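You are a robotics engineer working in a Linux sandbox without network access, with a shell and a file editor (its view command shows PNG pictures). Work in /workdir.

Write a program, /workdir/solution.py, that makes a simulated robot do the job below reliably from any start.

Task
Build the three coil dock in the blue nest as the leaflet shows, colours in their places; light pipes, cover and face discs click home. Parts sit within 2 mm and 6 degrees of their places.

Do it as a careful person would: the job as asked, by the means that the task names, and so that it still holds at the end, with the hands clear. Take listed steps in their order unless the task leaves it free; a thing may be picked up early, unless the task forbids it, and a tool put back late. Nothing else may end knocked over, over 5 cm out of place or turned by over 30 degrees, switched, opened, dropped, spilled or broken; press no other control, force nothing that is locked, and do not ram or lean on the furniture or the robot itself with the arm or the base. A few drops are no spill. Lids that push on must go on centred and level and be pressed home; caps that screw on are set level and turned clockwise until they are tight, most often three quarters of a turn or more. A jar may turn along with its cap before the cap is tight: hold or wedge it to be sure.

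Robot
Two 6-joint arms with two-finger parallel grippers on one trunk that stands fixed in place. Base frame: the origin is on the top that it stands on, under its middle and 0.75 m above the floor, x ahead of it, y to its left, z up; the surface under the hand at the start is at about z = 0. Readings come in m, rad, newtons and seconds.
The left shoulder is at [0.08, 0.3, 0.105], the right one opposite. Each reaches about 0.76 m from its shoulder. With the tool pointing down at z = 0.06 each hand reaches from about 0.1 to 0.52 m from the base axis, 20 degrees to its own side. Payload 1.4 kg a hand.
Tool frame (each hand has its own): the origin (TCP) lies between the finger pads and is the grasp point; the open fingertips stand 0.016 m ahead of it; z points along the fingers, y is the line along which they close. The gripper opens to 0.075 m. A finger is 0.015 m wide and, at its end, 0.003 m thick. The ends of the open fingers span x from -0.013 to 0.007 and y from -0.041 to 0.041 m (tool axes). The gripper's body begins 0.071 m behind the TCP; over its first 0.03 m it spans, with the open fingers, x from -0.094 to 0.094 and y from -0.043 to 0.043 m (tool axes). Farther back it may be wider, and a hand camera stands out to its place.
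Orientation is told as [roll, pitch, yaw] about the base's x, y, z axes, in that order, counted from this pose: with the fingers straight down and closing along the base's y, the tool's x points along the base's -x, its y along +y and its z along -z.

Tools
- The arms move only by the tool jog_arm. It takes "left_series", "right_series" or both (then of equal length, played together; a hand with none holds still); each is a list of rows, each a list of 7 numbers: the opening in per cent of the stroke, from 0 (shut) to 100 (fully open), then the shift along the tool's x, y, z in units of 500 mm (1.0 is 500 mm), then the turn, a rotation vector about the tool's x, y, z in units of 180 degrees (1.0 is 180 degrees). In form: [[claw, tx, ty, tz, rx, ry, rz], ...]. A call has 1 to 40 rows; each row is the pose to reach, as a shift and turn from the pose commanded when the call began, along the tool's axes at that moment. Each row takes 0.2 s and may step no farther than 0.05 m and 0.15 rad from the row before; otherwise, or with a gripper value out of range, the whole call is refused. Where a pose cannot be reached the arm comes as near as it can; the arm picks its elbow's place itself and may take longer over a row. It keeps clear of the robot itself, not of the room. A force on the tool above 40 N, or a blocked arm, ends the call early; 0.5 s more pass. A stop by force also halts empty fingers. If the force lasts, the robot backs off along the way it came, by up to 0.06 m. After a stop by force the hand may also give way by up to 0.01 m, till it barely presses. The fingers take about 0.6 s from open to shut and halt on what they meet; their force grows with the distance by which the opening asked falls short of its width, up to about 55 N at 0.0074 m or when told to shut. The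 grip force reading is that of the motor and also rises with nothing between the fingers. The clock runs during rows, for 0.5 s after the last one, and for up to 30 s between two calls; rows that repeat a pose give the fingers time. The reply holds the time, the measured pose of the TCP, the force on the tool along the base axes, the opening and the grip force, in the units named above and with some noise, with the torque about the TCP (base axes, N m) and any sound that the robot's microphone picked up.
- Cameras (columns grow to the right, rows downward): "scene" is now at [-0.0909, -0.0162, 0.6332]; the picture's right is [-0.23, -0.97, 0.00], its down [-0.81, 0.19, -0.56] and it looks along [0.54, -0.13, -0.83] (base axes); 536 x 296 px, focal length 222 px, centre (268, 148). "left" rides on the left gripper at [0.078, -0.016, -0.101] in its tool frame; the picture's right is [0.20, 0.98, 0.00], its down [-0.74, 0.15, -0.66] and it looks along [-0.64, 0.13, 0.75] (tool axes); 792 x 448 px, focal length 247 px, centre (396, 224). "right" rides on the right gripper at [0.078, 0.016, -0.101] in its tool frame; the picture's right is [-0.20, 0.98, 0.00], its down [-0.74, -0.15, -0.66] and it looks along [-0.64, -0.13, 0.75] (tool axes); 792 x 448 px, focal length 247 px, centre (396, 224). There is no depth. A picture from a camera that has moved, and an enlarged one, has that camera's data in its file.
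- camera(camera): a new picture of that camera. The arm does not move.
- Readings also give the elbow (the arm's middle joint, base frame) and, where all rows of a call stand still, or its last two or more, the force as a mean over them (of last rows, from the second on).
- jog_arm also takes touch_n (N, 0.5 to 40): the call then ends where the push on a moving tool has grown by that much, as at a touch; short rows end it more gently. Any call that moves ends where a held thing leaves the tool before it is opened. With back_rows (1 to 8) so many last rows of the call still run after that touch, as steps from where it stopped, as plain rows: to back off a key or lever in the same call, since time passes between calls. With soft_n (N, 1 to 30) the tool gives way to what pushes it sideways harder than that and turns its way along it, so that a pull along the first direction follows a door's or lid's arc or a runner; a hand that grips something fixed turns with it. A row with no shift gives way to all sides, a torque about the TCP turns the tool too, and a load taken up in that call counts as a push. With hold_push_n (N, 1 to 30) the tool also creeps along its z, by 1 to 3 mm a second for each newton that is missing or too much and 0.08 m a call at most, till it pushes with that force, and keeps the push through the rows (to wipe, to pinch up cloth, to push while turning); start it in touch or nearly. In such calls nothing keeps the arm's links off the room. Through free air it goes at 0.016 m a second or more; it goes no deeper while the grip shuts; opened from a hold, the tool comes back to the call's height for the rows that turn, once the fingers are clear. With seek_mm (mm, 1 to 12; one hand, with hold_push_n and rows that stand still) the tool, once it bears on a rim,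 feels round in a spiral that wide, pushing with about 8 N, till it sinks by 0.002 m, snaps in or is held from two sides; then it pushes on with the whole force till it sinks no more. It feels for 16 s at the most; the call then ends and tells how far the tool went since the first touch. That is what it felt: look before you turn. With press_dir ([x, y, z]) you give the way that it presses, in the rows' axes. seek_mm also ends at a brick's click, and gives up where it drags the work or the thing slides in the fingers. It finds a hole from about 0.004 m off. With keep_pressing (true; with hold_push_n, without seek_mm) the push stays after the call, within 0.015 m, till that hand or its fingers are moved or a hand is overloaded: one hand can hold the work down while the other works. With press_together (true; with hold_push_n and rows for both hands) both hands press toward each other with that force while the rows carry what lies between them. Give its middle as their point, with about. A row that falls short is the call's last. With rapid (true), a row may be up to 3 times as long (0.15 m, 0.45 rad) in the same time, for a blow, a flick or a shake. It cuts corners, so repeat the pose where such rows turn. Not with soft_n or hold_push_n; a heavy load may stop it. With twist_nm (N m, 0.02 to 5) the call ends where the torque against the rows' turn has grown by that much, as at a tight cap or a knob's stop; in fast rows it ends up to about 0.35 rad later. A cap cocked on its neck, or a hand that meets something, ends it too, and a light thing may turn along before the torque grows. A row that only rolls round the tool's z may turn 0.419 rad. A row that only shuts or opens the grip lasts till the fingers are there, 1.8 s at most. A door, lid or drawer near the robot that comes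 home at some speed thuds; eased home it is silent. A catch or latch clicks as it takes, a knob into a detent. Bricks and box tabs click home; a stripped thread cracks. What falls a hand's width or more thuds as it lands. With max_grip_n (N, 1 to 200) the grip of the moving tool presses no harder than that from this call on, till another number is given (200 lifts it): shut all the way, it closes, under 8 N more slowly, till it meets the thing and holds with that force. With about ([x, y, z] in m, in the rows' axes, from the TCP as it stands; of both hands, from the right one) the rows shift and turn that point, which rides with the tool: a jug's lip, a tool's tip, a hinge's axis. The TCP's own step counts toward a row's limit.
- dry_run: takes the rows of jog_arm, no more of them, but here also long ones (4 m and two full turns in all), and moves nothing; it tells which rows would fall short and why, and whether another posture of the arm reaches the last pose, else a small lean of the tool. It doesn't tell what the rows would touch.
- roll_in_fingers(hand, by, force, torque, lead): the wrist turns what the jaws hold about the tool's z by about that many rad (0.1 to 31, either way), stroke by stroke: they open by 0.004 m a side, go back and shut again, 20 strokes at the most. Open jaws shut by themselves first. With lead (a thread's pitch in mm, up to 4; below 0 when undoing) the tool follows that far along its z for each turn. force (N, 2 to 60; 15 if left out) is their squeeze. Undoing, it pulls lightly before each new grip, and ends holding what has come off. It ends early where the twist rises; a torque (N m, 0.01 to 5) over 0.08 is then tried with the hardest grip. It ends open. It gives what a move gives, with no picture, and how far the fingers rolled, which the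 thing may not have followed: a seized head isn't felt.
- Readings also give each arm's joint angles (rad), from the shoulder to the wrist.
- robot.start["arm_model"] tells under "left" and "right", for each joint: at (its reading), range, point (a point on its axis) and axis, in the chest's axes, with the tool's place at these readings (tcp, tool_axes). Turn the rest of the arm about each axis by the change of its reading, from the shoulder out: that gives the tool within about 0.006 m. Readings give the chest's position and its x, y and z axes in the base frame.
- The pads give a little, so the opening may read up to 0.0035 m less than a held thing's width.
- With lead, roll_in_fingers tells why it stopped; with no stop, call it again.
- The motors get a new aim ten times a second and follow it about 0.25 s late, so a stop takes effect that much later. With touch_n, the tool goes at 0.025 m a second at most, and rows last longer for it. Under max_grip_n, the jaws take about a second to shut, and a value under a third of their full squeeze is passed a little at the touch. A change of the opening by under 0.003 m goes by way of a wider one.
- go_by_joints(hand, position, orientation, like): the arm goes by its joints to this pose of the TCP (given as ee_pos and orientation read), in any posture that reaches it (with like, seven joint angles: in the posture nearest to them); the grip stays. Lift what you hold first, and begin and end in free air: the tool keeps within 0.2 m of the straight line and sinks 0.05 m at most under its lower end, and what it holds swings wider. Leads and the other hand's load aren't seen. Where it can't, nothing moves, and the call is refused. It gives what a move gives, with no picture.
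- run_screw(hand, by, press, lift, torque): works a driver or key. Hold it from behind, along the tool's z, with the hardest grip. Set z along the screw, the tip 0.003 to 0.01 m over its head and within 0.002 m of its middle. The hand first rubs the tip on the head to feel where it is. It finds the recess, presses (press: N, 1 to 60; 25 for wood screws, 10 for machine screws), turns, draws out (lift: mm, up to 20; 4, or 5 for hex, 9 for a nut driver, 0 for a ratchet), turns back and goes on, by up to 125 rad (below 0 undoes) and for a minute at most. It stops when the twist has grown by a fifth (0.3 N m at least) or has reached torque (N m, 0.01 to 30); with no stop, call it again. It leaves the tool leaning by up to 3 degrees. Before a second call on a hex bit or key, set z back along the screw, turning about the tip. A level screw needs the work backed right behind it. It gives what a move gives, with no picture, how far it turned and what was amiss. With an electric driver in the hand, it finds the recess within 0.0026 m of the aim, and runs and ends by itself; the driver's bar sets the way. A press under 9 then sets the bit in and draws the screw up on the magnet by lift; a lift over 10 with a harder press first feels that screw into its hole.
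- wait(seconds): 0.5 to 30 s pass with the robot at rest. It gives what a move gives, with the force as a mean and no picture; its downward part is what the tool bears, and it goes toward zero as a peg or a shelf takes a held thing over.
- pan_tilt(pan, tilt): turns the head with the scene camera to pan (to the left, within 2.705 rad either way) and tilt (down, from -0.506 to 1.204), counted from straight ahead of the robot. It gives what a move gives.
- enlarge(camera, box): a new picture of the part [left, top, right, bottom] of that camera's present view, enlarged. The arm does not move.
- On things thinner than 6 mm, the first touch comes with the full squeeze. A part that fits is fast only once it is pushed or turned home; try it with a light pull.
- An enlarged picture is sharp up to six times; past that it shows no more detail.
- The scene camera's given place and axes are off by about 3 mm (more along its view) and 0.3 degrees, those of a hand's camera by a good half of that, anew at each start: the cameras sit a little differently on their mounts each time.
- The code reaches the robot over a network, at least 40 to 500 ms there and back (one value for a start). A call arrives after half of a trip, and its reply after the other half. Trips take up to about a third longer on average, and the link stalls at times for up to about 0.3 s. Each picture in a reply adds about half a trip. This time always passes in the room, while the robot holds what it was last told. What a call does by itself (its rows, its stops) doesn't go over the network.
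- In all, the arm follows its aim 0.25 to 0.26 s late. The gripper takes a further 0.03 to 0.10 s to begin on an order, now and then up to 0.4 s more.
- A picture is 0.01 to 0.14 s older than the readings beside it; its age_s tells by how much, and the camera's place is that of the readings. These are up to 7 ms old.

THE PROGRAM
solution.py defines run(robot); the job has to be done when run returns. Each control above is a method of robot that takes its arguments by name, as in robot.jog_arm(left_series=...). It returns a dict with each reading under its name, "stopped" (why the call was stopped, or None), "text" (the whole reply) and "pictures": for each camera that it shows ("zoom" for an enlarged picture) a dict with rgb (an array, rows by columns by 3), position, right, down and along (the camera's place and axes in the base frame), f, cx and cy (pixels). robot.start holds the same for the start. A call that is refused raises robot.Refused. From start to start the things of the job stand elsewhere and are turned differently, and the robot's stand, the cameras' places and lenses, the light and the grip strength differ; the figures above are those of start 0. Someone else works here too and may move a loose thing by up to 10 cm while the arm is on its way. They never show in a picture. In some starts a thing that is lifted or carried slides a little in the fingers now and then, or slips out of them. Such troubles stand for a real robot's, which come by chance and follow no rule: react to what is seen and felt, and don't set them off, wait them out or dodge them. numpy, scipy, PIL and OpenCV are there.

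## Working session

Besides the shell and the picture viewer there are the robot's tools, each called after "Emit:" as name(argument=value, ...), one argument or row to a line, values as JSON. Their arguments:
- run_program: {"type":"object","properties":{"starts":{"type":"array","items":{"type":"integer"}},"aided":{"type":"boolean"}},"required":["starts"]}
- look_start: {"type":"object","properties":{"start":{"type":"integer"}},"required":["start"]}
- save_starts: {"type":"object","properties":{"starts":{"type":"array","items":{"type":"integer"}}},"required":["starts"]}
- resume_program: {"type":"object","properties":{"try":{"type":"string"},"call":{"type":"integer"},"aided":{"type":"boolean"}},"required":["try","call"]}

Start 0 reads:
time_s: 0.0
left_ee_pos: [0.3985, 0.2975, 0.1321]
left_orientation: [-0.005, -0.005, 0.003]
left_ft_force: [-0.7, -0.1, 0.6]
left_torque: [0.04, 0.02, 0.02]
left_gripper_width: 0.075
left_finger_force: 0.0
left_joint angles: [0.003, 0.433, 0.0, 1.267, 1.436, 1.566, 0.009]
left_elbow: [0.1886, 0.2993, 0.3463]
right_ee_pos: [0.3986, -0.2974, 0.131]
right_orientation: [0.005, -0.003, -0.005]
right_ft_force: [0.1, 0.7, 0.4]
right_torque: [0.02, 0.03, 0.02]
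right_gripper_width: 0.0753
right_finger_force: 0.1
right_joint angles: [0.003, 0.433, 0.0, 1.272, 1.433, 1.566, 0.01]
right_elbow: [0.1886, -0.2964, 0.3442]
chest position: [0.0001, -0.0001, 0.1049]
chest axes: [[1.0, 0.0, 0.0], [0.0, 1.0, 0.0], [0.0, 0.0, 1.0]]
head pan, tilt: [-0.23, 0.979]
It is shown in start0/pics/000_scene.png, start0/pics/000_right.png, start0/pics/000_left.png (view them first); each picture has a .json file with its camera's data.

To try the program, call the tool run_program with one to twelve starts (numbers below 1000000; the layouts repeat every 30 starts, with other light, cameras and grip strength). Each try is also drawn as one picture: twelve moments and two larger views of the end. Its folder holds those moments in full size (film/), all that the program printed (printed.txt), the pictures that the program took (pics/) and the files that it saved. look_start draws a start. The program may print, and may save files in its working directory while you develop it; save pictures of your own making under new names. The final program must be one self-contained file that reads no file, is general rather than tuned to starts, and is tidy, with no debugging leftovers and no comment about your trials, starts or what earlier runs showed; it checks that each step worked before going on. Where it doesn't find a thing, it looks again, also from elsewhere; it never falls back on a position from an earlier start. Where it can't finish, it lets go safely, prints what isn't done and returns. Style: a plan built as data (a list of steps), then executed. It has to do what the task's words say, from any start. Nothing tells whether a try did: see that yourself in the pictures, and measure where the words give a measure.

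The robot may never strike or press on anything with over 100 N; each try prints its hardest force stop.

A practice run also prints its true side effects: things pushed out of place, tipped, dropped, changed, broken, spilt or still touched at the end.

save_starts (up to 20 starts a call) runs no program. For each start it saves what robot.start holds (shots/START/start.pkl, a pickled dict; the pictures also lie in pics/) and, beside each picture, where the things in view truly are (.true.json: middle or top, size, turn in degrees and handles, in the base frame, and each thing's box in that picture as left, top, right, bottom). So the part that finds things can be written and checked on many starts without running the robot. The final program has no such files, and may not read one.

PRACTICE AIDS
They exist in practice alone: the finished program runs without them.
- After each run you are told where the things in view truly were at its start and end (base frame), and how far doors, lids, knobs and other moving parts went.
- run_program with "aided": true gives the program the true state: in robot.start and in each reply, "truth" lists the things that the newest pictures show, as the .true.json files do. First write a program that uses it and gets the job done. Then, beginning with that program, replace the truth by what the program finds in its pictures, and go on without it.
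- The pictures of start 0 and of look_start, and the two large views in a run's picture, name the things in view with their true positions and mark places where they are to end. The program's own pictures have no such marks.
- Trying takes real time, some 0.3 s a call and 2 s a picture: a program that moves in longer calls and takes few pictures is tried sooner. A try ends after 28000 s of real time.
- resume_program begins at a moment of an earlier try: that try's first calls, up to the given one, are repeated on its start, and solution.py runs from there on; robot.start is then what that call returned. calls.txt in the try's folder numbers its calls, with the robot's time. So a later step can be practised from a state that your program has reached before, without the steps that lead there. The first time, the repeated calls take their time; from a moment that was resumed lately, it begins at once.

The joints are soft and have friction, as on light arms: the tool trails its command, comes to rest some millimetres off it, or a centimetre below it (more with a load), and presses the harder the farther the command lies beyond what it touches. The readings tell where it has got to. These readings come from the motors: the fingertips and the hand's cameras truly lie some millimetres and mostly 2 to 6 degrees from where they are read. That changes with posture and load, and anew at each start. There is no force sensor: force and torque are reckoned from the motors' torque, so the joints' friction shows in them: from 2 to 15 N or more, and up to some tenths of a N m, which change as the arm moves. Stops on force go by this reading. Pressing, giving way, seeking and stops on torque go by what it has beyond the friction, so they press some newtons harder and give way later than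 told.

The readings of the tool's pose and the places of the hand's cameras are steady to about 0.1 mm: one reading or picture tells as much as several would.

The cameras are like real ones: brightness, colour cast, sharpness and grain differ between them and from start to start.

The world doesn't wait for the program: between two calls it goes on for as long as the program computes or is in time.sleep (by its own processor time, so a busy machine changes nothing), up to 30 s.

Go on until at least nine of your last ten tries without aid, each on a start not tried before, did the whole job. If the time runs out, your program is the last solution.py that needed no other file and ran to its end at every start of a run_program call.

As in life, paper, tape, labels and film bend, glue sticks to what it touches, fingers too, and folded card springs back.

```bash
cd /workdir; ls -laR . | head -50; cat start0/pics/*.json; nproc; python3 --version; python3 -c "import cv2, scipy, numpy; print(cv2.__version__, scipy.__version__, numpy.__version__)"
```

```text
.:
total 16
drwxr-xr-x  4 agent agent 4096 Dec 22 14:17 .
drwxr-xr-x 22 root  root  4096 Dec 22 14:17 ..
drwxr-xr-x  2 agent agent 4096 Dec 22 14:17 pics
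drwxr-xr-x  3 agent agent 4096 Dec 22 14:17 start0

./pics:
total 8
drwxr-xr-x 2 agent agent 4096 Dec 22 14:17 .
drwxr-xr-x 4 agent agent 4096 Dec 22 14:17 ..

./start0:
total 12
drwxr-xr-x 3 agent agent 4096 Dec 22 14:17 .
drwxr-xr-x 4 agent agent 4096 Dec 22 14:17 ..
drwxr-xr-x 2 agent agent 4096 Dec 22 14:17 pics

./start0/pics:
total 1092
drwxr-xr-x 2 agent agent   4096 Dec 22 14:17 .
drwxr-xr-x 3 agent agent   4096 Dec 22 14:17 ..
-rw-r--r-- 1 agent agent    198 Jan  1  1970 000_left.json
-rw-r--r-- 1 agent agent 426383 Jan  1  1970 000_left.png
-rw-r--r-- 1 agent agent    198 Jan  1  1970 000_right.json
-rw-r--r-- 1 agent agent 419540 Jan  1  1970 000_right.png
-rw-r--r-- 1 agent agent    201 Jan  1  1970 000_scene.json
-rw-r--r-- 1 agent agent 245641 Jan  1  1970 000_scene.png
{"position": [0.3203, 0.2815, 0.2335], "right": [-0.2063, 0.9785, -0.0058], "down": [0.7353, 0.159, 0.6588], "along": [0.6455, 0.1317, -0.7523], "f": 247.4, "cx": 396.0, "cy": 224.0, "age_s": 0.044}{"position": [0.32, -0.2811, 0.2318], "right": [0.2093, 0.9779, 0.0056], "down": [0.7357, -0.1612, 0.6578], "along": [0.6442, -0.1336, -0.7531], "f": 247.4, "cx": 396.0, "cy": 224.0, "age_s": 0.038}{"position": [-0.0909, -0.0162, 0.6332], "right": [-0.2276, -0.9738, 0.0], "down": [-0.8083, 0.1889, -0.5576], "along": [0.5429, -0.1269, -0.8301], "f": 221.8, "cx": 268.0, "cy": 148.0, "age_s": 0.021}2
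Python 3.13.15
4.12.0 1.16.1 2.3.5
```

View /workdir/start0/pics/000_scene.png

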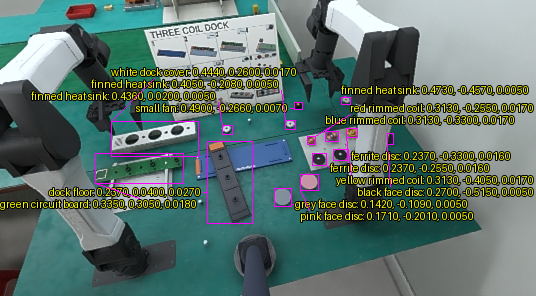

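View /workdir/start0/pics/000_right.png

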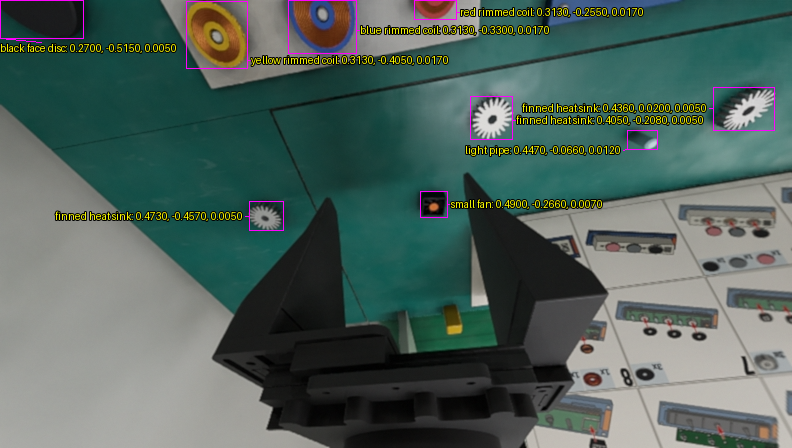

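View /workdir/start0/pics/000_left.png

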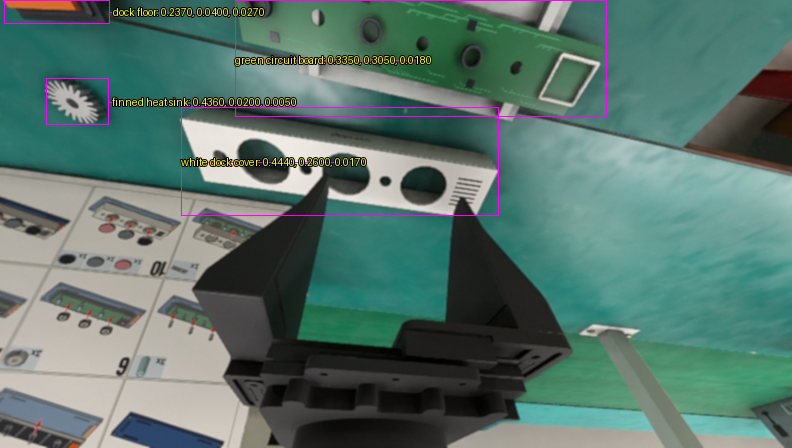

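Emit:
save_starts(
  starts=[0,1,2,3,4,5,6,7,8,9],
)

```text
shots/0: start.pkl, pics/000_scene.true.json, pics/000_right.true.json, pics/000_left.true.json
shots/1: start.pkl, pics/000_scene.true.json, pics/000_right.true.json, pics/000_left.true.json
shots/2: start.pkl, pics/000_scene.true.json, pics/000_right.true.json, pics/000_left.true.json
shots/3: start.pkl, pics/000_scene.true.json, pics/000_right.true.json, pics/000_left.true.json
shots/4: start.pkl, pics/000_scene.true.json, pics/000_right.true.json, pics/000_left.true.json
shots/5: start.pkl, pics/000_scene.true.json, pics/000_right.true.json, pics/000_left.true.json
shots/6: start.pkl, pics/000_scene.true.json, pics/000_right.true.json, pics/000_left.true.json
shots/7: start.pkl, pics/000_scene.true.json, pics/000_right.true.json, pics/000_left.true.json
shots/8: start.pkl, pics/000_scene.true.json, pics/000_right.true.json, pics/000_left.true.json
shots/9: start.pkl, pics/000_scene.true.json, pics/000_right.true.json, pics/000_left.true.json
```

Emit:
look_start(
  start=1,
)

```text
time_s: 0.0
left_ee_pos: [0.3974, 0.297, 0.1322]
left_orientation: [-0.005, 0.002, 0.003]
left_ft_force: [-0.2, -0.7, 0.7]
left_torque: [0.03, 0.0, 0.01]
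left_gripper_width: 0.0749
left_finger_force: 0.0
left_joint angles: [0.005, 0.435, 0.0, 1.265, 1.443, 1.566, 0.009]
left_elbow: [0.1912, 0.2982, 0.3461]
right_ee_pos: [0.3999, -0.2979, 0.1312]
right_orientation: [0.003, -0.007, -0.005]
right_ft_force: [-0.5, -0.1, -0.6]
right_torque: [0.0, 0.02, 0.0]
right_gripper_width: 0.0751
right_finger_force: 0.0
right_joint angles: [0.003, 0.435, 0.0, 1.269, 1.431, 1.567, 0.009]
right_elbow: [0.1913, -0.2968, 0.3433]
chest position: [0.0001, -0.0002, 0.105]
chest axes: [[1.0, 0.0, 0.0], [0.0, 1.0, 0.0], [0.0, 0.0, 1.0]]
head pan, tilt: [0.335, 0.958]
pictures: runs/002_start1/pics/000_scene.png, runs/002_start1/pics/000_right.png, runs/002_start1/pics/000_left.png
```

```bash
cd /workdir; ls -R shots/0 runs; cat shots/0/pics/000_scene.true.json; echo; python3 -c "
import pickle
s=pickle.load(open('shots/0/start.pkl','rb'))
for k,v in s.items():
    if k=='pictures':
        for c,p in v.items(): print(c,{a:(b if a!='rgb' else b.shape) for a,b in p.items()})
    else: print(k,repr(v))
"
```

```text
runs:
002_start1

runs/002_start1:
pics

runs/002_start1/pics:
000_left.json
000_left.png
000_right.json
000_right.png
000_scene.json
000_scene.png

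shots/0:
pics
start.pkl

shots/0/pics:
000_left.json
000_left.png
000_left.true.json
000_right.json
000_right.png
000_right.true.json
000_scene.json
000_scene.png
000_scene.true.json
{"time_s": 0.0, "things": [{"name": "dock floor", "centre": [0.237, 0.04, 0.027], "size": [0.27, 0.058, 0.032], "yaw": -170.0, "tilt": 5, "foot_top_z": [0.0, 0.053], "box": [207, 141, 252, 223]}, {"name": "green circuit board", "centre": [0.335, 0.305, 0.018], "size": [0.26, 0.049, 0.009], "yaw": -90.0, "tilt": 0, "foot_top_z": [0.014, 0.023], "box": [95, 153, 183, 183]}, {"name": "small fan", "centre": [0.49, -0.266, 0.007], "size": [0.026, 0.026, 0.013], "yaw": 81.0, "tilt": 0, "foot_top_z": [0.0, 0.013], "box": [294, 102, 302, 109]}, {"name": "finned heat sink", "centre": [0.436, 0.02, 0.005], "size": [0.034, 0.032, 0.01], "yaw": -46.0, "tilt": 0, "foot_top_z": [0.0, 0.01], "box": [222, 125, 232, 134]}, {"name": "ferrite disc", "centre": [0.237, -0.255, 0.016], "size": [0.044, 0.042, 0.002], "yaw": -90.0, "tilt": 0, "foot_top_z": [0.015, 0.018], "box": [312, 153, 326, 165]}, {"name": "blue rimmed coil", "centre": [0.313, -0.33, 0.017], "size": [0.043, 0.041, 0.004], "yaw": -90.0, "tilt": 0, "foot_top_z": [0.015, 0.019], "box": [325, 131, 338, 141]}, {"name": "finned heat sink", "centre": [0.473, -0.457, 0.005], "size": [0.034, 0.032, 0.01], "yaw": 108.0, "tilt": 0, "foot_top_z": [0.0, 0.01], "box": [341, 97, 350, 104]}, {"name": "ferrite disc", "centre": [0.237, -0.33, 0.016], "size": [0.044, 0.042, 0.002], "yaw": -90.0, "tilt": 0, "foot_top_z": [0.015, 0.018], "box": [333, 149, 347, 160]}, {"name": "yellow rimmed coil", "centre": [0.313, -0.405, 0.017], "size": [0.036, 0.034, 0.004], "yaw": -90.0, "tilt": 0, "foot_top_z": [0.015, 0.019], "box": [346, 128, 357, 137]}, {"name": "finned heat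 sink", "centre": [0.405, -0.208, 0.005], "size": [0.034, 0.032, 0.01], "yaw": 7.0, "tilt": 0, "foot_top_z": [0.0, 0.01], "box": [285, 120, 295, 129]}, {"name": "red rimmed coil", "centre": [0.313, -0.255, 0.017], "size": [0.029, 0.028, 0.004], "yaw": -90.0, "tilt": 0, "foot_top_z": [0.015, 0.019], "box": [307, 136, 315, 144]}, {"name": "light pipe", "centre": [0.447, -0.066, 0.012], "size": [0.01, 0.01, 0.024], "yaw": -143.0, "tilt": 0, "foot_top_z": [0.0, 0.024]}, {"name": "white dock cover", "centre": [0.444, 0.26, 0.017], "size": [0.27, 0.058, 0.033], "yaw": -88.0, "tilt": 0, "foot_top_z": [0.0, 0.033], "box": [111, 121, 198, 156]}, {"name": "black face disc", "centre": [0.27, -0.515, 0.005], "size": [0.052, 0.052, 0.011], "yaw": -108.0, "tilt": 0, "foot_top_z": [0.0, 0.011], "box": [387, 133, 393, 144]}, {"name": "grey face disc", "centre": [0.142, -0.109, 0.005], "size": [0.052, 0.052, 0.011], "yaw": -3.0, "tilt": 0, "foot_top_z": [0.0, 0.011], "box": [274, 188, 291, 206]}, {"name": "pink face disc", "centre": [0.171, -0.201, 0.005], "size": [0.052, 0.052, 0.011], "yaw": 85.0, "tilt": 0, "foot_top_z": [0.0, 0.011], "box": [300, 174, 318, 190]}]}
stopped None
text 'time_s: 0.0\nleft_ee_pos: [0.3985, 0.2975, 0.1321]\nleft_orientation: [-0.005, -0.005, 0.003]\nleft_ft_force: [-0.7, -0.1, 0.6]\nleft_torque: [0.04, 0.02, 0.02]\nleft_gripper_width: 0.075\nleft_finger_force: 0.0\nleft_joint angles: [0.003, 0.433, 0.0, 1.267, 1.436, 1.566, 0.009]\nleft_elbow: [0.1886, 0.2993, 0.3463]\nright_ee_pos: [0.3986, -0.2974, 0.131]\nright_orientation: [0.005, -0.003, -0.005]\nright_ft_force: [0.1, 0.7, 0.4]\nright_torque: [0.02, 0.03, 0.02]\nright_gripper_width: 0.0753\nright_finger_force: 0.1\nright_joint angles: [0.003, 0.433, 0.0, 1.272, 1.433, 1.566, 0.01]\nright_elbow: [0.1886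, -0.2964, 0.3442]\nchest position: [0.0001, -0.0001, 0.1049]\nchest axes: [[1.0, 0.0, 0.0], [0.0, 1.0, 0.0], [0.0, 0.0, 1.0]]\nhead pan, tilt: [-0.23, 0.979]'
time_s 0.0
left_ee_pos [0.3985, 0.2975, 0.1321]
left_orientation [-0.005, -0.005, 0.003]
left_ft_force [-0.7, -0.1, 0.6]
left_torque [0.04, 0.02, 0.02]
left_gripper_width 0.075
left_finger_force 0.0
left_joint angles [0.003, 0.433, 0.0, 1.267, 1.436, 1.566, 0.009]
left_elbow [0.1886, 0.2993, 0.3463]
right_ee_pos [0.3986, -0.2974, 0.131]
right_orientation [0.005, -0.003, -0.005]
right_ft_force [0.1, 0.7, 0.4]
right_torque [0.02, 0.03, 0.02]
right_gripper_width 0.0753
right_finger_force 0.1
right_joint angles [0.003, 0.433, 0.0, 1.272, 1.433, 1.566, 0.01]
right_elbow [0.1886, -0.2964, 0.3442]
chest position [0.0001, -0.0001, 0.1049]
chest axes [[1.0, 0.0, 0.0], [0.0, 1.0, 0.0], [0.0, 0.0, 1.0]]
head pan, tilt [-0.23, 0.979]
scene {'position': array([-0.0909, -0.0162,  0.6332]), 'right': array([-0.2276, -0.9738,  0.    ]), 'down': array([-0.8083,  0.1889, -0.5576]), 'along': array([ 0.5429, -0.1269, -0.8301]), 'f': 221.8, 'cx': 268.0, 'cy': 148.0, 'age_s': 0.021, 'rgb': (296, 536, 3)}
right {'position': array([ 0.32  , -0.2811,  0.2318]), 'right': array([0.2093, 0.9779, 0.0056]), 'down': array([ 0.7357, -0.1612,  0.6578]), 'along': array([ 0.6442, -0.1336, -0.7531]), 'f': 247.4, 'cx': 396.0, 'cy': 224.0, 'age_s': 0.038, 'rgb': (448, 792, 3)}
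left {'position': array([0.3203, 0.2815, 0.2335]), 'right': array([-0.2063,  0.9785, -0.0058]), 'down': array([0.7353, 0.159 , 0.6588]), 'along': array([ 0.6455,  0.1317, -0.7523]), 'f': 247.4, 'cx': 396.0, 'cy': 224.0, 'age_s': 0.044, 'rgb': (448, 792, 3)}
arm_model {'left': {'at': [0.00401, 0.43249, 0.0, 1.26746, 1.43623, 1.56556, 0.00803], 'range': [[-2.58309, 3.01942], [-1.53589, 2.05949], [0.0, 0.0], [0.03491, 3.05433], [-1.53589, 1.53589], [0.03491, 3.10669], [-2.05949, 2.05949]], 'point': [[0.06, 0.3, -0.0409], [0.08, 0.2999, 0.0], [0.08, 0.2999, 0.0], [0.1907, 0.2994, 0.2397], [0.4413, 0.2984, 0.2677], [0.4812, 0.2983, 0.1939], [0.4419, 0.2983, 0.1584]], 'axis': [[0.0, 0.0, -1.0], [0.004, 1.0, 0.0], [0.0, 0.0, 0.0], [0.004, 1.0, 0.0], [0.004, 1.0, 0.0], [1.0, -0.004, 0.0053], [-0.0053, 0.0053, 1.0]], 'slides': [False, False, False, False, False, False, False], 'tcp': [0.3986, 0.2974, 0.0271], 'tool_axes': [[-1.0, -0.0039, -0.0053], [-0.0039, 1.0, -0.0053], [0.0053, -0.0053, -1.0]]}, 'right': {'at': [0.00419, 0.43302, 0.0, 1.27165, 1.43257, 1.56591, 0.00995], 'range': [[-2.58309, 3.01942], [-1.53589, 2.05949], [0.0, 0.0], [0.03491, 3.05433], [-1.53589, 1.53589], [0.03491, 3.10669], [-2.05949, 2.05949]], 'point': [[0.06, -0.3, -0.0409], [0.08, -0.2999, 0.0], [0.08, -0.2999, 0.0], [0.1908, -0.2994, 0.2397], [0.4416, -0.2984, 0.2665], [0.4814, -0.2983, 0.1926], [0.4421, -0.2983, 0.1572]], 'axis': [[0.0, 0.0, 1.0], [-0.0041, 1.0, 0.0], [0.0, 0.0, 0.0], [-0.0041, 1.0, 0.0], [-0.0041, 1.0, 0.0], [-1.0, -0.0041, -0.0044], [0.0044, 0.005, -1.0]], 'slides': [False, False, False, False, False, False, False], 'tcp': [0.3986, -0.2974, 0.026], 'tool_axes': [[-1.0, 0.0059, -0.0043], [0.0058, 1.0, 0.005], [0.0044, 0.005, -1.0]]}}
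```

View /workdir/runs/002_start1/pics/000_scene.png

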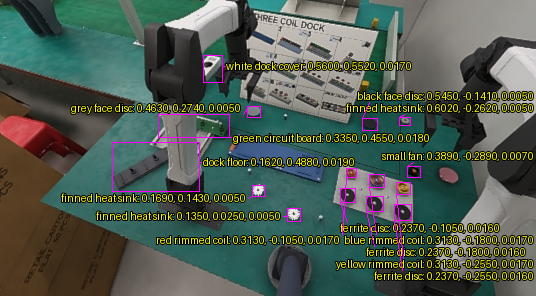

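```bash
cd /workdir; mkdir -p view; python3 -c "
from PIL import Image
ims=[Image.open(f'shots/{i}/pics/000_scene.png').resize((1072,592),Image.LANCZOS) for i in range(10)]
for k in range(0,10,4):
    W=Image.new('RGB',(2144,1184))
    for j,im in enumerate(ims[k:k+4]): W.paste(im,((j%2)*1072,(j//2)*592))
    W.save(f'view/scenes{k}.png')
"
python3 -c "
import json
for i in range(10):
    d={}
    for c in ['scene','left','right']:
        for t in json.load(open(f'/workdir/shots/{i}/pics/000_{c}.true.json'))['things']:
            d[(t['name'],tuple(t['centre']))]=t
    print('--',i)
    for k in sorted(d): t=d[k]; print(t['name'],t['centre'],t['size'],t['yaw'],t['tilt'],t['foot_top_z'])
"
```

```text
-- 0
black face disc [0.27, -0.515, 0.005] [0.052, 0.052, 0.011] -108.0 0 [0.0, 0.011]
blue rimmed coil [0.313, -0.33, 0.017] [0.043, 0.041, 0.004] -90.0 0 [0.015, 0.019]
dock floor [0.237, 0.04, 0.027] [0.27, 0.058, 0.032] -170.0 5 [0.0, 0.053]
ferrite disc [0.237, -0.33, 0.016] [0.044, 0.042, 0.002] -90.0 0 [0.015, 0.018]
ferrite disc [0.237, -0.255, 0.016] [0.044, 0.042, 0.002] -90.0 0 [0.015, 0.018]
finned heat sink [0.405, -0.208, 0.005] [0.034, 0.032, 0.01] 7.0 0 [0.0, 0.01]
finned heat sink [0.436, 0.02, 0.005] [0.034, 0.032, 0.01] -46.0 0 [0.0, 0.01]
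finned heat sink [0.473, -0.457, 0.005] [0.034, 0.032, 0.01] 108.0 0 [0.0, 0.01]
green circuit board [0.335, 0.305, 0.018] [0.26, 0.049, 0.009] -90.0 0 [0.014, 0.023]
grey face disc [0.142, -0.109, 0.005] [0.052, 0.052, 0.011] -3.0 0 [0.0, 0.011]
light pipe [0.447, -0.066, 0.012] [0.01, 0.01, 0.024] -143.0 0 [0.0, 0.024]
pink face disc [0.171, -0.201, 0.005] [0.052, 0.052, 0.011] 85.0 0 [0.0, 0.011]
red rimmed coil [0.313, -0.255, 0.017] [0.029, 0.028, 0.004] -90.0 0 [0.015, 0.019]
small fan [0.49, -0.266, 0.007] [0.026, 0.026, 0.013] 81.0 0 [0.0, 0.013]
white dock cover [0.444, 0.26, 0.017] [0.27, 0.058, 0.033] -88.0 0 [0.0, 0.033]
yellow rimmed coil [0.313, -0.405, 0.017] [0.036, 0.034, 0.004] -90.0 0 [0.015, 0.019]
-- 1
black face disc [0.545, -0.141, 0.005] [0.052, 0.052, 0.011] -83.0 0 [0.0, 0.011]
blue rimmed coil [0.313, -0.18, 0.017] [0.043, 0.041, 0.004] -90.0 0 [0.015, 0.019]
dock floor [0.162, 0.488, 0.019] [0.27, 0.058, 0.032] 148.0 1 [0.0, 0.038]
ferrite disc [0.237, -0.255, 0.016] [0.044, 0.042, 0.002] -90.0 0 [0.015, 0.018]
ferrite disc [0.237, -0.18, 0.016] [0.044, 0.042, 0.002] -90.0 0 [0.015, 0.018]
ferrite disc [0.237, -0.105, 0.016] [0.044, 0.042, 0.002] -90.0 0 [0.015, 0.018]
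finned heat sink [0.135, 0.025, 0.005] [0.034, 0.032, 0.01] 3.0 0 [0.0, 0.01]
finned heat sink [0.169, 0.143, 0.005] [0.034, 0.032, 0.01] 150.0 0 [0.0, 0.01]
finned heat sink [0.602, -0.262, 0.005] [0.034, 0.032, 0.01] -120.0 0 [0.0, 0.01]
green circuit board [0.335, 0.455, 0.018] [0.26, 0.049, 0.009] -90.0 0 [0.014, 0.023]
grey face disc [0.463, 0.274, 0.005] [0.052, 0.052, 0.011] 112.0 0 [0.0, 0.011]
light pipe [0.47, 0.151, 0.012] [0.01, 0.01, 0.024] -180.0 0 [0.0, 0.024]
red rimmed coil [0.313, -0.105, 0.017] [0.029, 0.028, 0.004] -90.0 0 [0.015, 0.019]
small fan [0.389, -0.289, 0.007] [0.026, 0.026, 0.013] 170.0 0 [0.0, 0.013]
white dock cover [0.56, 0.552, 0.017] [0.27, 0.058, 0.033] 178.0 0 [0.0, 0.033]
yellow rimmed coil [0.313, -0.255, 0.017] [0.036, 0.034, 0.004] -90.0 0 [0.015, 0.019]
-- 2
black face disc [0.432, -0.08, 0.005] [0.052, 0.052, 0.011] 21.0 0 [0.0, 0.011]
blue rimmed coil [0.313, -0.23, 0.017] [0.043, 0.041, 0.004] -90.0 0 [0.015, 0.019]
dock floor [0.189, 0.357, 0.027] [0.27, 0.058, 0.032] 73.0 10 [0.0, 0.053]
ferrite disc [0.237, -0.305, 0.016] [0.044, 0.042, 0.002] -90.0 0 [0.015, 0.018]
ferrite disc [0.237, -0.23, 0.016] [0.044, 0.042, 0.002] -90.0 0 [0.015, 0.018]
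ferrite disc [0.237, -0.155, 0.016] [0.044, 0.042, 0.002] -90.0 0 [0.015, 0.018]
finned heat sink [0.39, 0.108, 0.005] [0.034, 0.032, 0.01] 7.0 0 [0.0, 0.01]
finned heat sink [0.471, 0.048, 0.005] [0.034, 0.032, 0.01] 113.0 0 [0.0, 0.01]
finned heat sink [0.522, -0.214, 0.005] [0.034, 0.032, 0.01] -32.0 0 [0.0, 0.01]
green circuit board [0.316, 0.407, 0.018] [0.26, 0.049, 0.009] -91.0 0 [0.014, 0.023]
grey face disc [0.151, -0.203, 0.005] [0.052, 0.052, 0.011] 32.0 0 [0.0, 0.011]
pink face disc [0.408, -0.462, 0.005] [0.052, 0.052, 0.011] 160.0 0 [0.0, 0.011]
red rimmed coil [0.313, -0.155, 0.017] [0.029, 0.028, 0.004] -90.0 0 [0.015, 0.019]
small fan [0.518, -0.355, 0.007] [0.026, 0.026, 0.013] -173.0 0 [0.0, 0.013]
white dock cover [0.5, 0.494, 0.017] [0.27, 0.058, 0.033] -91.0 0 [0.0, 0.033]
yellow rimmed coil [0.313, -0.305, 0.017] [0.036, 0.034, 0.004] -90.0 0 [0.015, 0.019]
-- 3
blue rimmed coil [0.313, -0.18, 0.017] [0.043, 0.041, 0.004] -90.0 0 [0.015, 0.019]
dock floor [0.225, 0.195, 0.026] [0.27, 0.058, 0.032] 87.0 1 [0.01, 0.042]
ferrite disc [0.237, -0.255, 0.016] [0.044, 0.042, 0.002] -90.0 0 [0.015, 0.018]
ferrite disc [0.237, -0.18, 0.016] [0.044, 0.042, 0.002] -90.0 0 [0.015, 0.018]
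ferrite disc [0.237, -0.105, 0.016] [0.044, 0.042, 0.002] -90.0 0 [0.015, 0.018]
finned heat sink [0.069, -0.103, 0.005] [0.034, 0.032, 0.01] 4.0 0 [0.0, 0.01]
finned heat sink [0.415, 0.104, 0.005] [0.034, 0.032, 0.01] 119.0 0 [0.0, 0.01]
finned heat sink [0.478, -0.363, 0.005] [0.034, 0.032, 0.01] -1.0 0 [0.0, 0.01]
green circuit board [0.307, 0.457, 0.018] [0.26, 0.049, 0.009] -89.0 0 [0.014, 0.023]
light pipe [0.404, 0.16, 0.012] [0.01, 0.01, 0.024] 4.0 0 [0.0, 0.024]
light pipe [0.412, -0.067, 0.012] [0.01, 0.01, 0.024] -4.0 0 [0.0, 0.024]
light pipe [0.416, 0.325, 0.012] [0.01, 0.01, 0.024] -171.0 0 [0.0, 0.024]
red rimmed coil [0.313, -0.105, 0.017] [0.029, 0.028, 0.004] -90.0 0 [0.015, 0.019]
small fan [0.417, -0.328, 0.007] [0.026, 0.026, 0.013] 52.0 0 [0.0, 0.013]
white dock cover [0.526, 0.517, 0.017] [0.27, 0.058, 0.033] -103.0 0 [0.0, 0.033]
yellow rimmed coil [0.313, -0.255, 0.017] [0.036, 0.034, 0.004] -90.0 0 [0.015, 0.019]
-- 4
black face disc [0.541, -0.207, 0.005] [0.052, 0.052, 0.011] 98.0 0 [0.0, 0.011]
blue rimmed coil [0.313, -0.08, 0.017] [0.043, 0.041, 0.004] -90.0 0 [0.015, 0.019]
dock floor [0.155, 0.459, 0.025] [0.27, 0.058, 0.032] 177.0 21 [0.0, 0.05]
ferrite disc [0.237, -0.155, 0.016] [0.044, 0.042, 0.002] -90.0 0 [0.015, 0.018]
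ferrite disc [0.237, -0.08, 0.016] [0.044, 0.042, 0.002] -91.0 0 [0.015, 0.018]
ferrite disc [0.237, -0.005, 0.016] [0.044, 0.042, 0.002] -90.0 0 [0.015, 0.018]
finned heat sink [0.421, -0.234, 0.005] [0.034, 0.032, 0.01] 81.0 0 [0.0, 0.01]
finned heat sink [0.427, 0.043, 0.005] [0.034, 0.032, 0.01] 161.0 0 [0.0, 0.01]
finned heat sink [0.461, -0.027, 0.005] [0.034, 0.032, 0.01] -107.0 0 [0.0, 0.01]
green circuit board [0.335, 0.555, 0.018] [0.26, 0.049, 0.009] -90.0 0 [0.014, 0.023]
light pipe [0.437, 0.243, 0.012] [0.01, 0.01, 0.024] 27.0 0 [0.0, 0.024]
light pipe [0.478, 0.182, 0.012] [0.01, 0.01, 0.024] 97.0 0 [0.0, 0.024]
red rimmed coil [0.313, -0.005, 0.017] [0.029, 0.028, 0.004] -90.0 0 [0.015, 0.019]
small fan [0.432, -0.134, 0.007] [0.026, 0.026, 0.013] -80.0 0 [0.0, 0.013]
white dock cover [0.433, 0.551, 0.017] [0.27, 0.058, 0.033] -94.0 0 [0.0, 0.033]
yellow rimmed coil [0.313, -0.155, 0.017] [0.036, 0.034, 0.004] -90.0 0 [0.015, 0.019]
-- 5
black face disc [0.131, -0.231, 0.005] [0.052, 0.052, 0.011] -93.0 0 [0.0, 0.011]
blue rimmed coil [0.313, -0.33, 0.017] [0.043, 0.041, 0.004] -90.0 0 [0.015, 0.019]
dock floor [0.268, 0.015, 0.029] [0.27, 0.058, 0.032] -77.0 0 [0.014, 0.045]
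ferrite disc [0.237, -0.33, 0.016] [0.044, 0.042, 0.002] -90.0 0 [0.015, 0.018]
ferrite disc [0.237, -0.255, 0.016] [0.044, 0.042, 0.002] -90.0 0 [0.015, 0.018]
finned heat sink [0.159, -0.474, 0.005] [0.034, 0.032, 0.01] 110.0 0 [0.0, 0.01]
finned heat sink [0.377, -0.517, 0.005] [0.034, 0.032, 0.01] -119.0 0 [0.0, 0.01]
finned heat sink [0.449, -0.143, 0.005] [0.034, 0.032, 0.01] 4.0 0 [0.0, 0.01]
green circuit board [0.335, 0.305, 0.018] [0.26, 0.049, 0.009] -90.0 0 [0.014, 0.023]
grey face disc [0.466, -0.309, 0.005] [0.052, 0.052, 0.011] 11.0 0 [0.0, 0.011]
light pipe [0.397, 0.049, 0.012] [0.01, 0.01, 0.024] -31.0 0 [0.0, 0.024]
light pipe [0.424, 0.107, 0.012] [0.01, 0.01, 0.024] -158.0 0 [0.0, 0.024]
red rimmed coil [0.313, -0.255, 0.017] [0.029, 0.028, 0.004] -90.0 0 [0.015, 0.019]
small fan [0.583, -0.339, 0.007] [0.026, 0.026, 0.013] -19.0 0 [0.0, 0.013]
white dock cover [0.468, 0.319, 0.017] [0.27, 0.058, 0.033] -95.0 0 [0.0, 0.033]
yellow rimmed coil [0.313, -0.405, 0.017] [0.036, 0.034, 0.004] -90.0 0 [0.015, 0.019]
-- 6
blue rimmed coil [0.313, -0.08, 0.017] [0.043, 0.041, 0.004] -90.0 0 [0.015, 0.019]
dock floor [0.236, 0.26, 0.024] [0.27, 0.058, 0.032] 134.0 4 [0.0, 0.049]
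ferrite disc [0.237, -0.156, 0.016] [0.044, 0.042, 0.002] -85.0 0 [0.015, 0.018]
ferrite disc [0.237, -0.08, 0.016] [0.044, 0.042, 0.002] -90.0 0 [0.015, 0.018]
ferrite disc [0.237, -0.005, 0.016] [0.044, 0.042, 0.002] -90.0 0 [0.015, 0.018]
finned heat sink [0.079, 0.155, 0.005] [0.034, 0.032, 0.01] 169.0 0 [0.0, 0.01]
finned heat sink [0.124, 0.026, 0.005] [0.034, 0.032, 0.01] -1.0 0 [0.0, 0.01]
finned heat sink [0.178, 0.206, 0.005] [0.034, 0.032, 0.01] -70.0 0 [0.0, 0.01]
green circuit board [0.335, 0.555, 0.018] [0.26, 0.049, 0.009] -90.0 0 [0.014, 0.023]
light pipe [0.391, -0.07, 0.012] [0.01, 0.01, 0.024] -147.0 0 [0.0, 0.024]
light pipe [0.415, 0.03, 0.012] [0.01, 0.01, 0.024] -80.0 0 [0.0, 0.024]
light pipe [0.555, 0.008, 0.012] [0.01, 0.01, 0.024] 8.0 0 [0.0, 0.024]
red rimmed coil [0.313, -0.005, 0.017] [0.029, 0.028, 0.004] -90.0 0 [0.015, 0.019]
small fan [0.476, 0.011, 0.007] [0.026, 0.026, 0.013] 162.0 0 [0.0, 0.013]
white dock cover [0.459, 0.573, 0.017] [0.27, 0.058, 0.033] -88.0 0 [0.0, 0.033]
yellow rimmed coil [0.313, -0.155, 0.017] [0.036, 0.034, 0.004] -90.0 0 [0.015, 0.019]
-- 7
black face disc [0.287, -0.293, 0.005] [0.052, 0.052, 0.011] -13.0 0 [0.0, 0.011]
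blue rimmed coil [0.313, -0.08, 0.017] [0.043, 0.041, 0.004] -90.0 0 [0.015, 0.019]
dock floor [0.22, 0.379, 0.027] [0.27, 0.058, 0.032] 97.0 13 [0.0, 0.054]
ferrite disc [0.237, -0.155, 0.016] [0.044, 0.042, 0.002] -90.0 0 [0.015, 0.018]
ferrite disc [0.237, -0.08, 0.016] [0.044, 0.042, 0.002] -90.0 0 [0.015, 0.018]
ferrite disc [0.237, -0.005, 0.016] [0.044, 0.042, 0.002] -90.0 0 [0.015, 0.018]
finned heat sink [0.414, -0.088, 0.005] [0.034, 0.032, 0.01] 134.0 0 [0.0, 0.01]
finned heat sink [0.451, 0.328, 0.005] [0.034, 0.032, 0.01] 111.0 0 [0.0, 0.01]
finned heat sink [0.539, -0.028, 0.005] [0.034, 0.032, 0.01] -88.0 0 [0.0, 0.01]
green circuit board [0.333, 0.554, 0.018] [0.26, 0.049, 0.009] -89.0 0 [0.014, 0.023]
light pipe [0.441, 0.205, 0.012] [0.01, 0.01, 0.024] 24.0 0 [0.0, 0.024]
light pipe [0.443, 0.088, 0.012] [0.01, 0.01, 0.024] -176.0 0 [0.0, 0.024]
red rimmed coil [0.313, -0.005, 0.017] [0.029, 0.028, 0.004] -90.0 0 [0.015, 0.019]
small fan [0.157, -0.22, 0.007] [0.026, 0.026, 0.013] 27.0 0 [0.0, 0.013]
white dock cover [0.447, 0.554, 0.017] [0.27, 0.058, 0.033] 97.0 0 [0.0, 0.033]
yellow rimmed coil [0.313, -0.155, 0.017] [0.036, 0.034, 0.004] -90.0 0 [0.015, 0.019]
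-- 8
black face disc [0.446, -0.308, 0.005] [0.052, 0.052, 0.011] -38.0 0 [0.0, 0.011]
blue rimmed coil [0.313, -0.38, 0.017] [0.043, 0.041, 0.004] -90.0 0 [0.015, 0.019]
dock floor [0.234, 0.206, 0.03] [0.27, 0.058, 0.032] 82.0 0 [0.014, 0.046]
ferrite disc [0.237, -0.38, 0.016] [0.044, 0.042, 0.002] -90.0 0 [0.015, 0.018]
ferrite disc [0.237, -0.305, 0.016] [0.044, 0.042, 0.002] -90.0 0 [0.015, 0.018]
finned heat sink [0.136, -0.52, 0.005] [0.034, 0.032, 0.01] 74.0 0 [0.0, 0.01]
finned heat sink [0.39, -0.101, 0.005] [0.034, 0.032, 0.01] -71.0 0 [0.0, 0.01]
finned heat sink [0.471, -0.19, 0.005] [0.034, 0.032, 0.01] -6.0 0 [0.0, 0.01]
green circuit board [0.335, 0.255, 0.018] [0.26, 0.049, 0.009] -90.0 0 [0.014, 0.023]
grey face disc [0.427, -0.022, 0.005] [0.052, 0.052, 0.011] 102.0 0 [0.0, 0.011]
light pipe [0.426, -0.233, 0.012] [0.01, 0.01, 0.024] -56.0 0 [0.0, 0.024]
light pipe [0.504, 0.256, 0.012] [0.01, 0.01, 0.024] 62.0 0 [0.0, 0.024]
pink face disc [0.155, -0.257, 0.005] [0.052, 0.052, 0.011] -131.0 0 [0.0, 0.011]
red rimmed coil [0.313, -0.305, 0.017] [0.029, 0.028, 0.004] -90.0 0 [0.015, 0.019]
white dock cover [0.437, 0.237, 0.017] [0.27, 0.058, 0.033] 94.0 0 [0.0, 0.033]
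yellow rimmed coil [0.313, -0.455, 0.017] [0.036, 0.034, 0.004] -90.0 0 [0.015, 0.019]
-- 9
black face disc [0.461, 0.004, 0.005] [0.052, 0.052, 0.011] -152.0 0 [0.0, 0.011]
blue rimmed coil [0.313, -0.08, 0.017] [0.043, 0.041, 0.004] -90.0 0 [0.015, 0.019]
dock floor [0.169, 0.558, 0.024] [0.27, 0.058, 0.032] 55.0 4 [0.0, 0.049]
ferrite disc [0.237, -0.155, 0.016] [0.044, 0.042, 0.002] -90.0 0 [0.015, 0.018]
ferrite disc [0.237, -0.08, 0.016] [0.044, 0.042, 0.002] -90.0 0 [0.015, 0.018]
ferrite disc [0.237, -0.005, 0.016] [0.044, 0.042, 0.002] -90.0 0 [0.015, 0.018]
finned heat sink [0.092, -0.059, 0.005] [0.034, 0.032, 0.01] 44.0 0 [0.0, 0.01]
finned heat sink [0.203, 0.207, 0.005] [0.034, 0.032, 0.01] -94.0 0 [0.0, 0.01]
finned heat sink [0.364, -0.239, 0.005] [0.034, 0.032, 0.01] 9.0 0 [0.0, 0.01]
green circuit board [0.314, 0.556, 0.018] [0.26, 0.049, 0.009] -89.0 0 [0.014, 0.023]
grey face disc [0.592, 0.018, 0.005] [0.052, 0.052, 0.011] 48.0 0 [0.0, 0.011]
light pipe [0.395, 0.021, 0.012] [0.01, 0.01, 0.024] -6.0 0 [0.0, 0.024]
red rimmed coil [0.313, -0.005, 0.017] [0.029, 0.028, 0.004] -90.0 0 [0.015, 0.019]
small fan [0.171, -0.065, 0.007] [0.026, 0.026, 0.013] 3.0 0 [0.0, 0.013]
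white dock cover [0.441, 0.513, 0.017] [0.27, 0.058, 0.033] -90.0 0 [0.0, 0.033]
yellow rimmed coil [0.313, -0.155, 0.017] [0.036, 0.034, 0.004] -90.0 0 [0.015, 0.019]
```

View /workdir/view/scenes0.png

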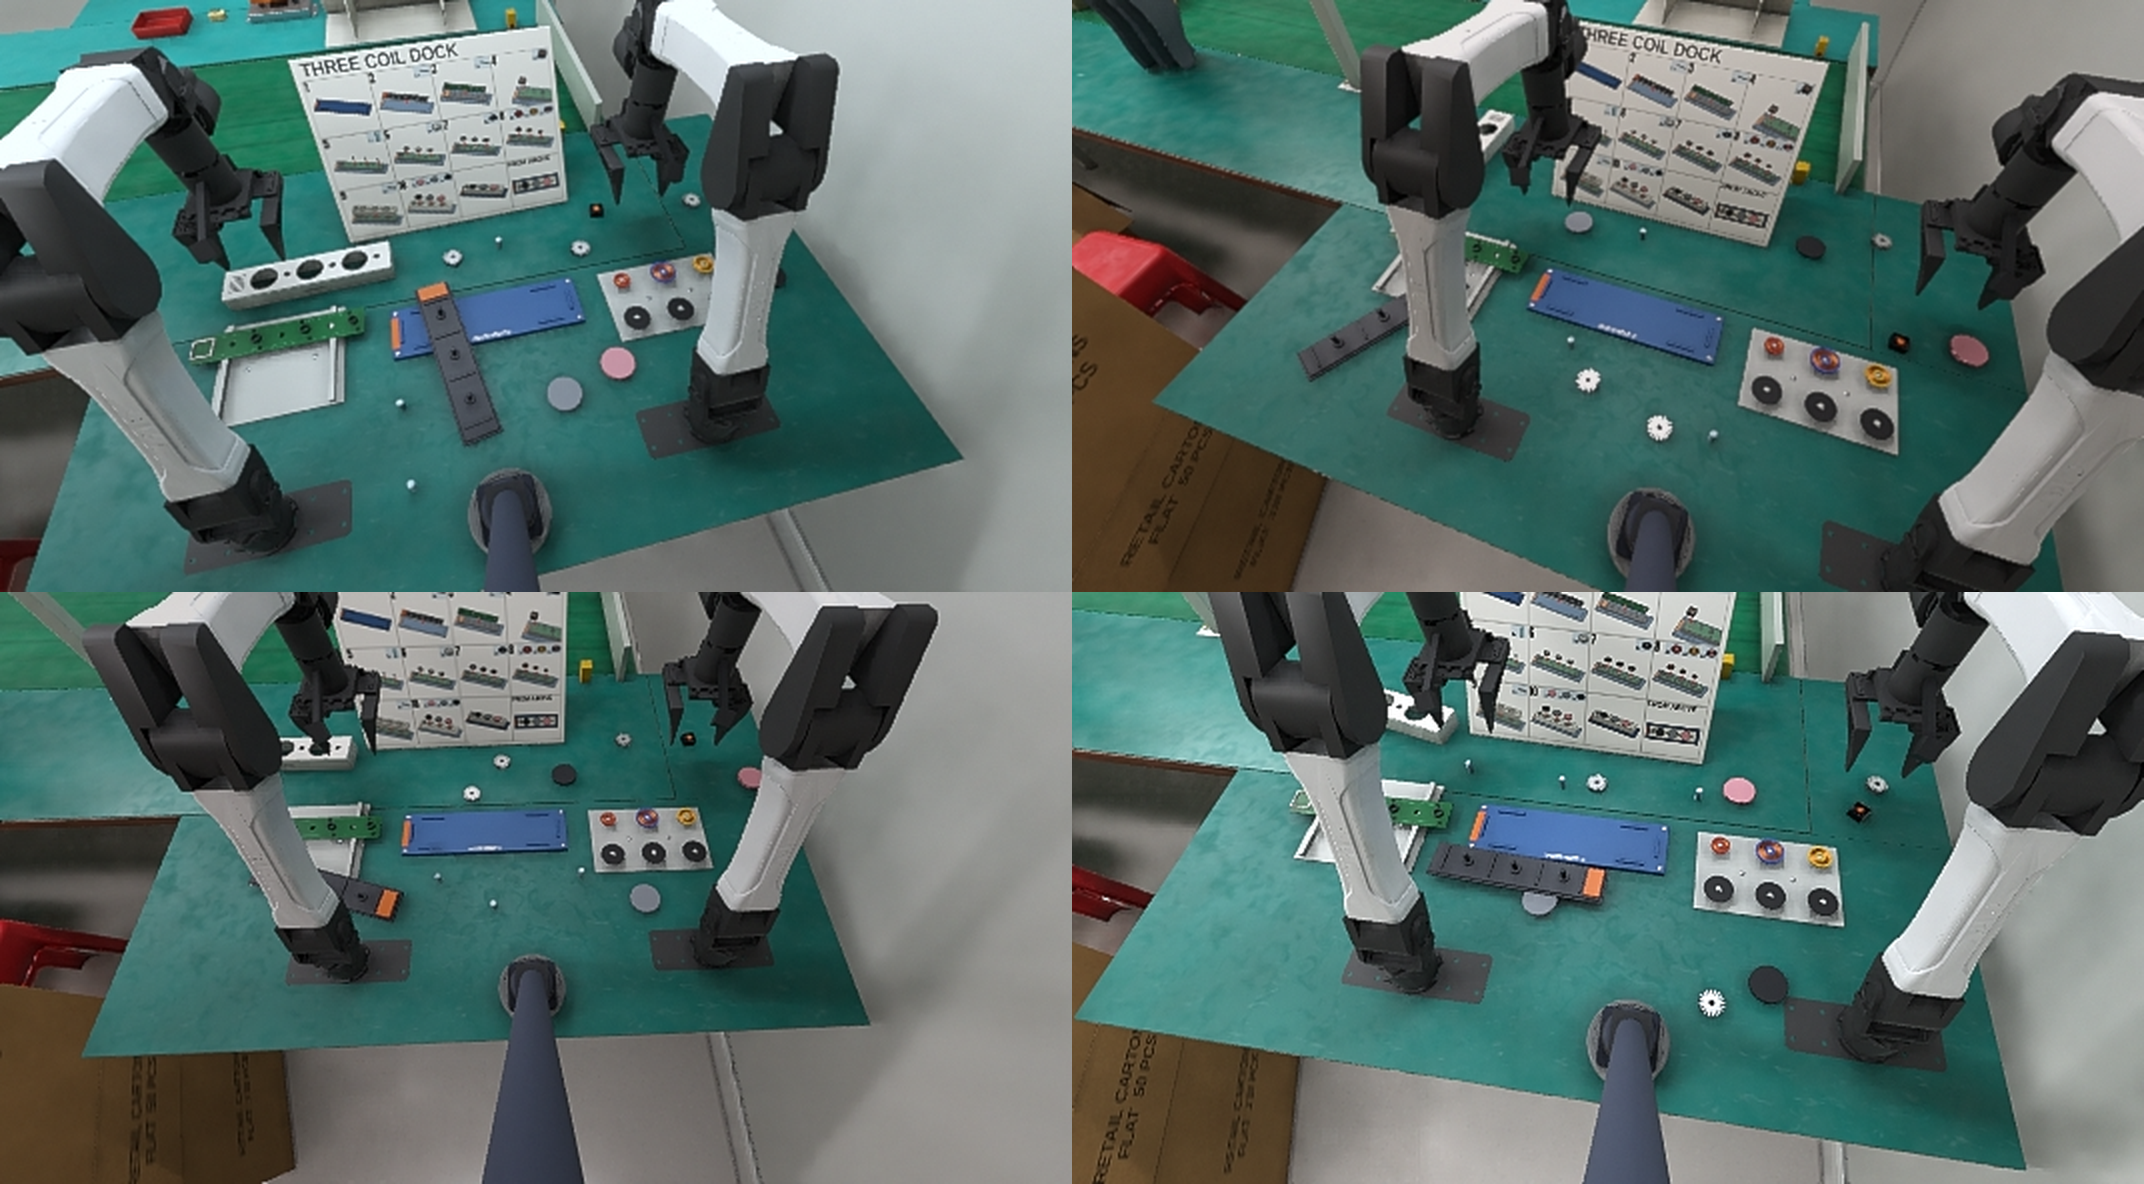

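Emit:
save_starts(
  starts=[10,11,12,13,14,15,16,17,18,19,20,21,22,23,24,25,26,27,28,29],
)

```text
shots/10: start.pkl, pics/000_scene.true.json, pics/000_right.true.json, pics/000_left.true.json
shots/11: start.pkl, pics/000_scene.true.json, pics/000_right.true.json, pics/000_left.true.json
shots/12: start.pkl, pics/000_scene.true.json, pics/000_right.true.json, pics/000_left.true.json
shots/13: start.pkl, pics/000_scene.true.json, pics/000_right.true.json, pics/000_left.true.json
shots/14: start.pkl, pics/000_scene.true.json, pics/000_right.true.json, pics/000_left.true.json
shots/15: start.pkl, pics/000_scene.true.json, pics/000_right.true.json, pics/000_left.true.json
shots/16: start.pkl, pics/000_scene.true.json, pics/000_right.true.json, pics/000_left.true.json
shots/17: start.pkl, pics/000_scene.true.json, pics/000_right.true.json, pics/000_left.true.json
shots/18: start.pkl, pics/000_scene.true.json, pics/000_right.true.json, pics/000_left.true.json
shots/19: start.pkl, pics/000_scene.true.json, pics/000_right.true.json, pics/000_left.true.json
shots/20: start.pkl, pics/000_scene.true.json, pics/000_right.true.json, pics/000_left.true.json
shots/21: start.pkl, pics/000_scene.true.json, pics/000_right.true.json, pics/000_left.true.json
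shots/22: start.pkl, pics/000_scene.true.json, pics/000_right.true.json, pics/000_left.true.json
shots/23: start.pkl, pics/000_scene.true.json, pics/000_right.true.json, pics/000_left.true.json
shots/24: start.pkl, pics/000_scene.true.json, pics/000_right.true.json, pics/000_left.true.json
shots/25: start.pkl, pics/000_scene.true.json, pics/000_right.true.json, pics/000_left.true.json
shots/26: start.pkl, pics/000_scene.true.json, pics/000_right.true.json, pics/000_left.true.json
shots/27: start.pkl, pics/000_scene.true.json, pics/000_right.true.json, pics/000_left.true.json
shots/28: start.pkl, pics/000_scene.true.json, pics/000_right.true.json, pics/000_left.true.json
shots/29: start.pkl, pics/000_scene.true.json, pics/000_right.true.json, pics/000_left.true.json
```

```bash
cd /workdir; cat > solution.py <<'E'
import numpy as np
from PIL import Image
def run(robot):
    print({k:v for k,v in robot.start.items() if k not in('pictures','arm_model','text')})
    print(dir(robot))
    r=robot.pan_tilt(pan=-0.05,tilt=0.6)
    print(r['text']); print(r.keys(), r['pictures'].keys())
    r=robot.camera(camera='scene')
    p=r['pictures']['scene']
    print(r['text'])
    def proj(P):
        d=np.array(P)-p['position']; z=d@p['along']
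        return p['cx']+p['f']*(d@p['right'])/z, p['cy']+p['f']*(d@p['down'])/z
    r=robot.enlarge(camera='scene',box=[170,60,370,220])
    print(r['text'])
    print({k:(v if k!='rgb' else v.shape) for k,v in r['pictures']['zoom'].items()})
E
```

```text
(no output)
```

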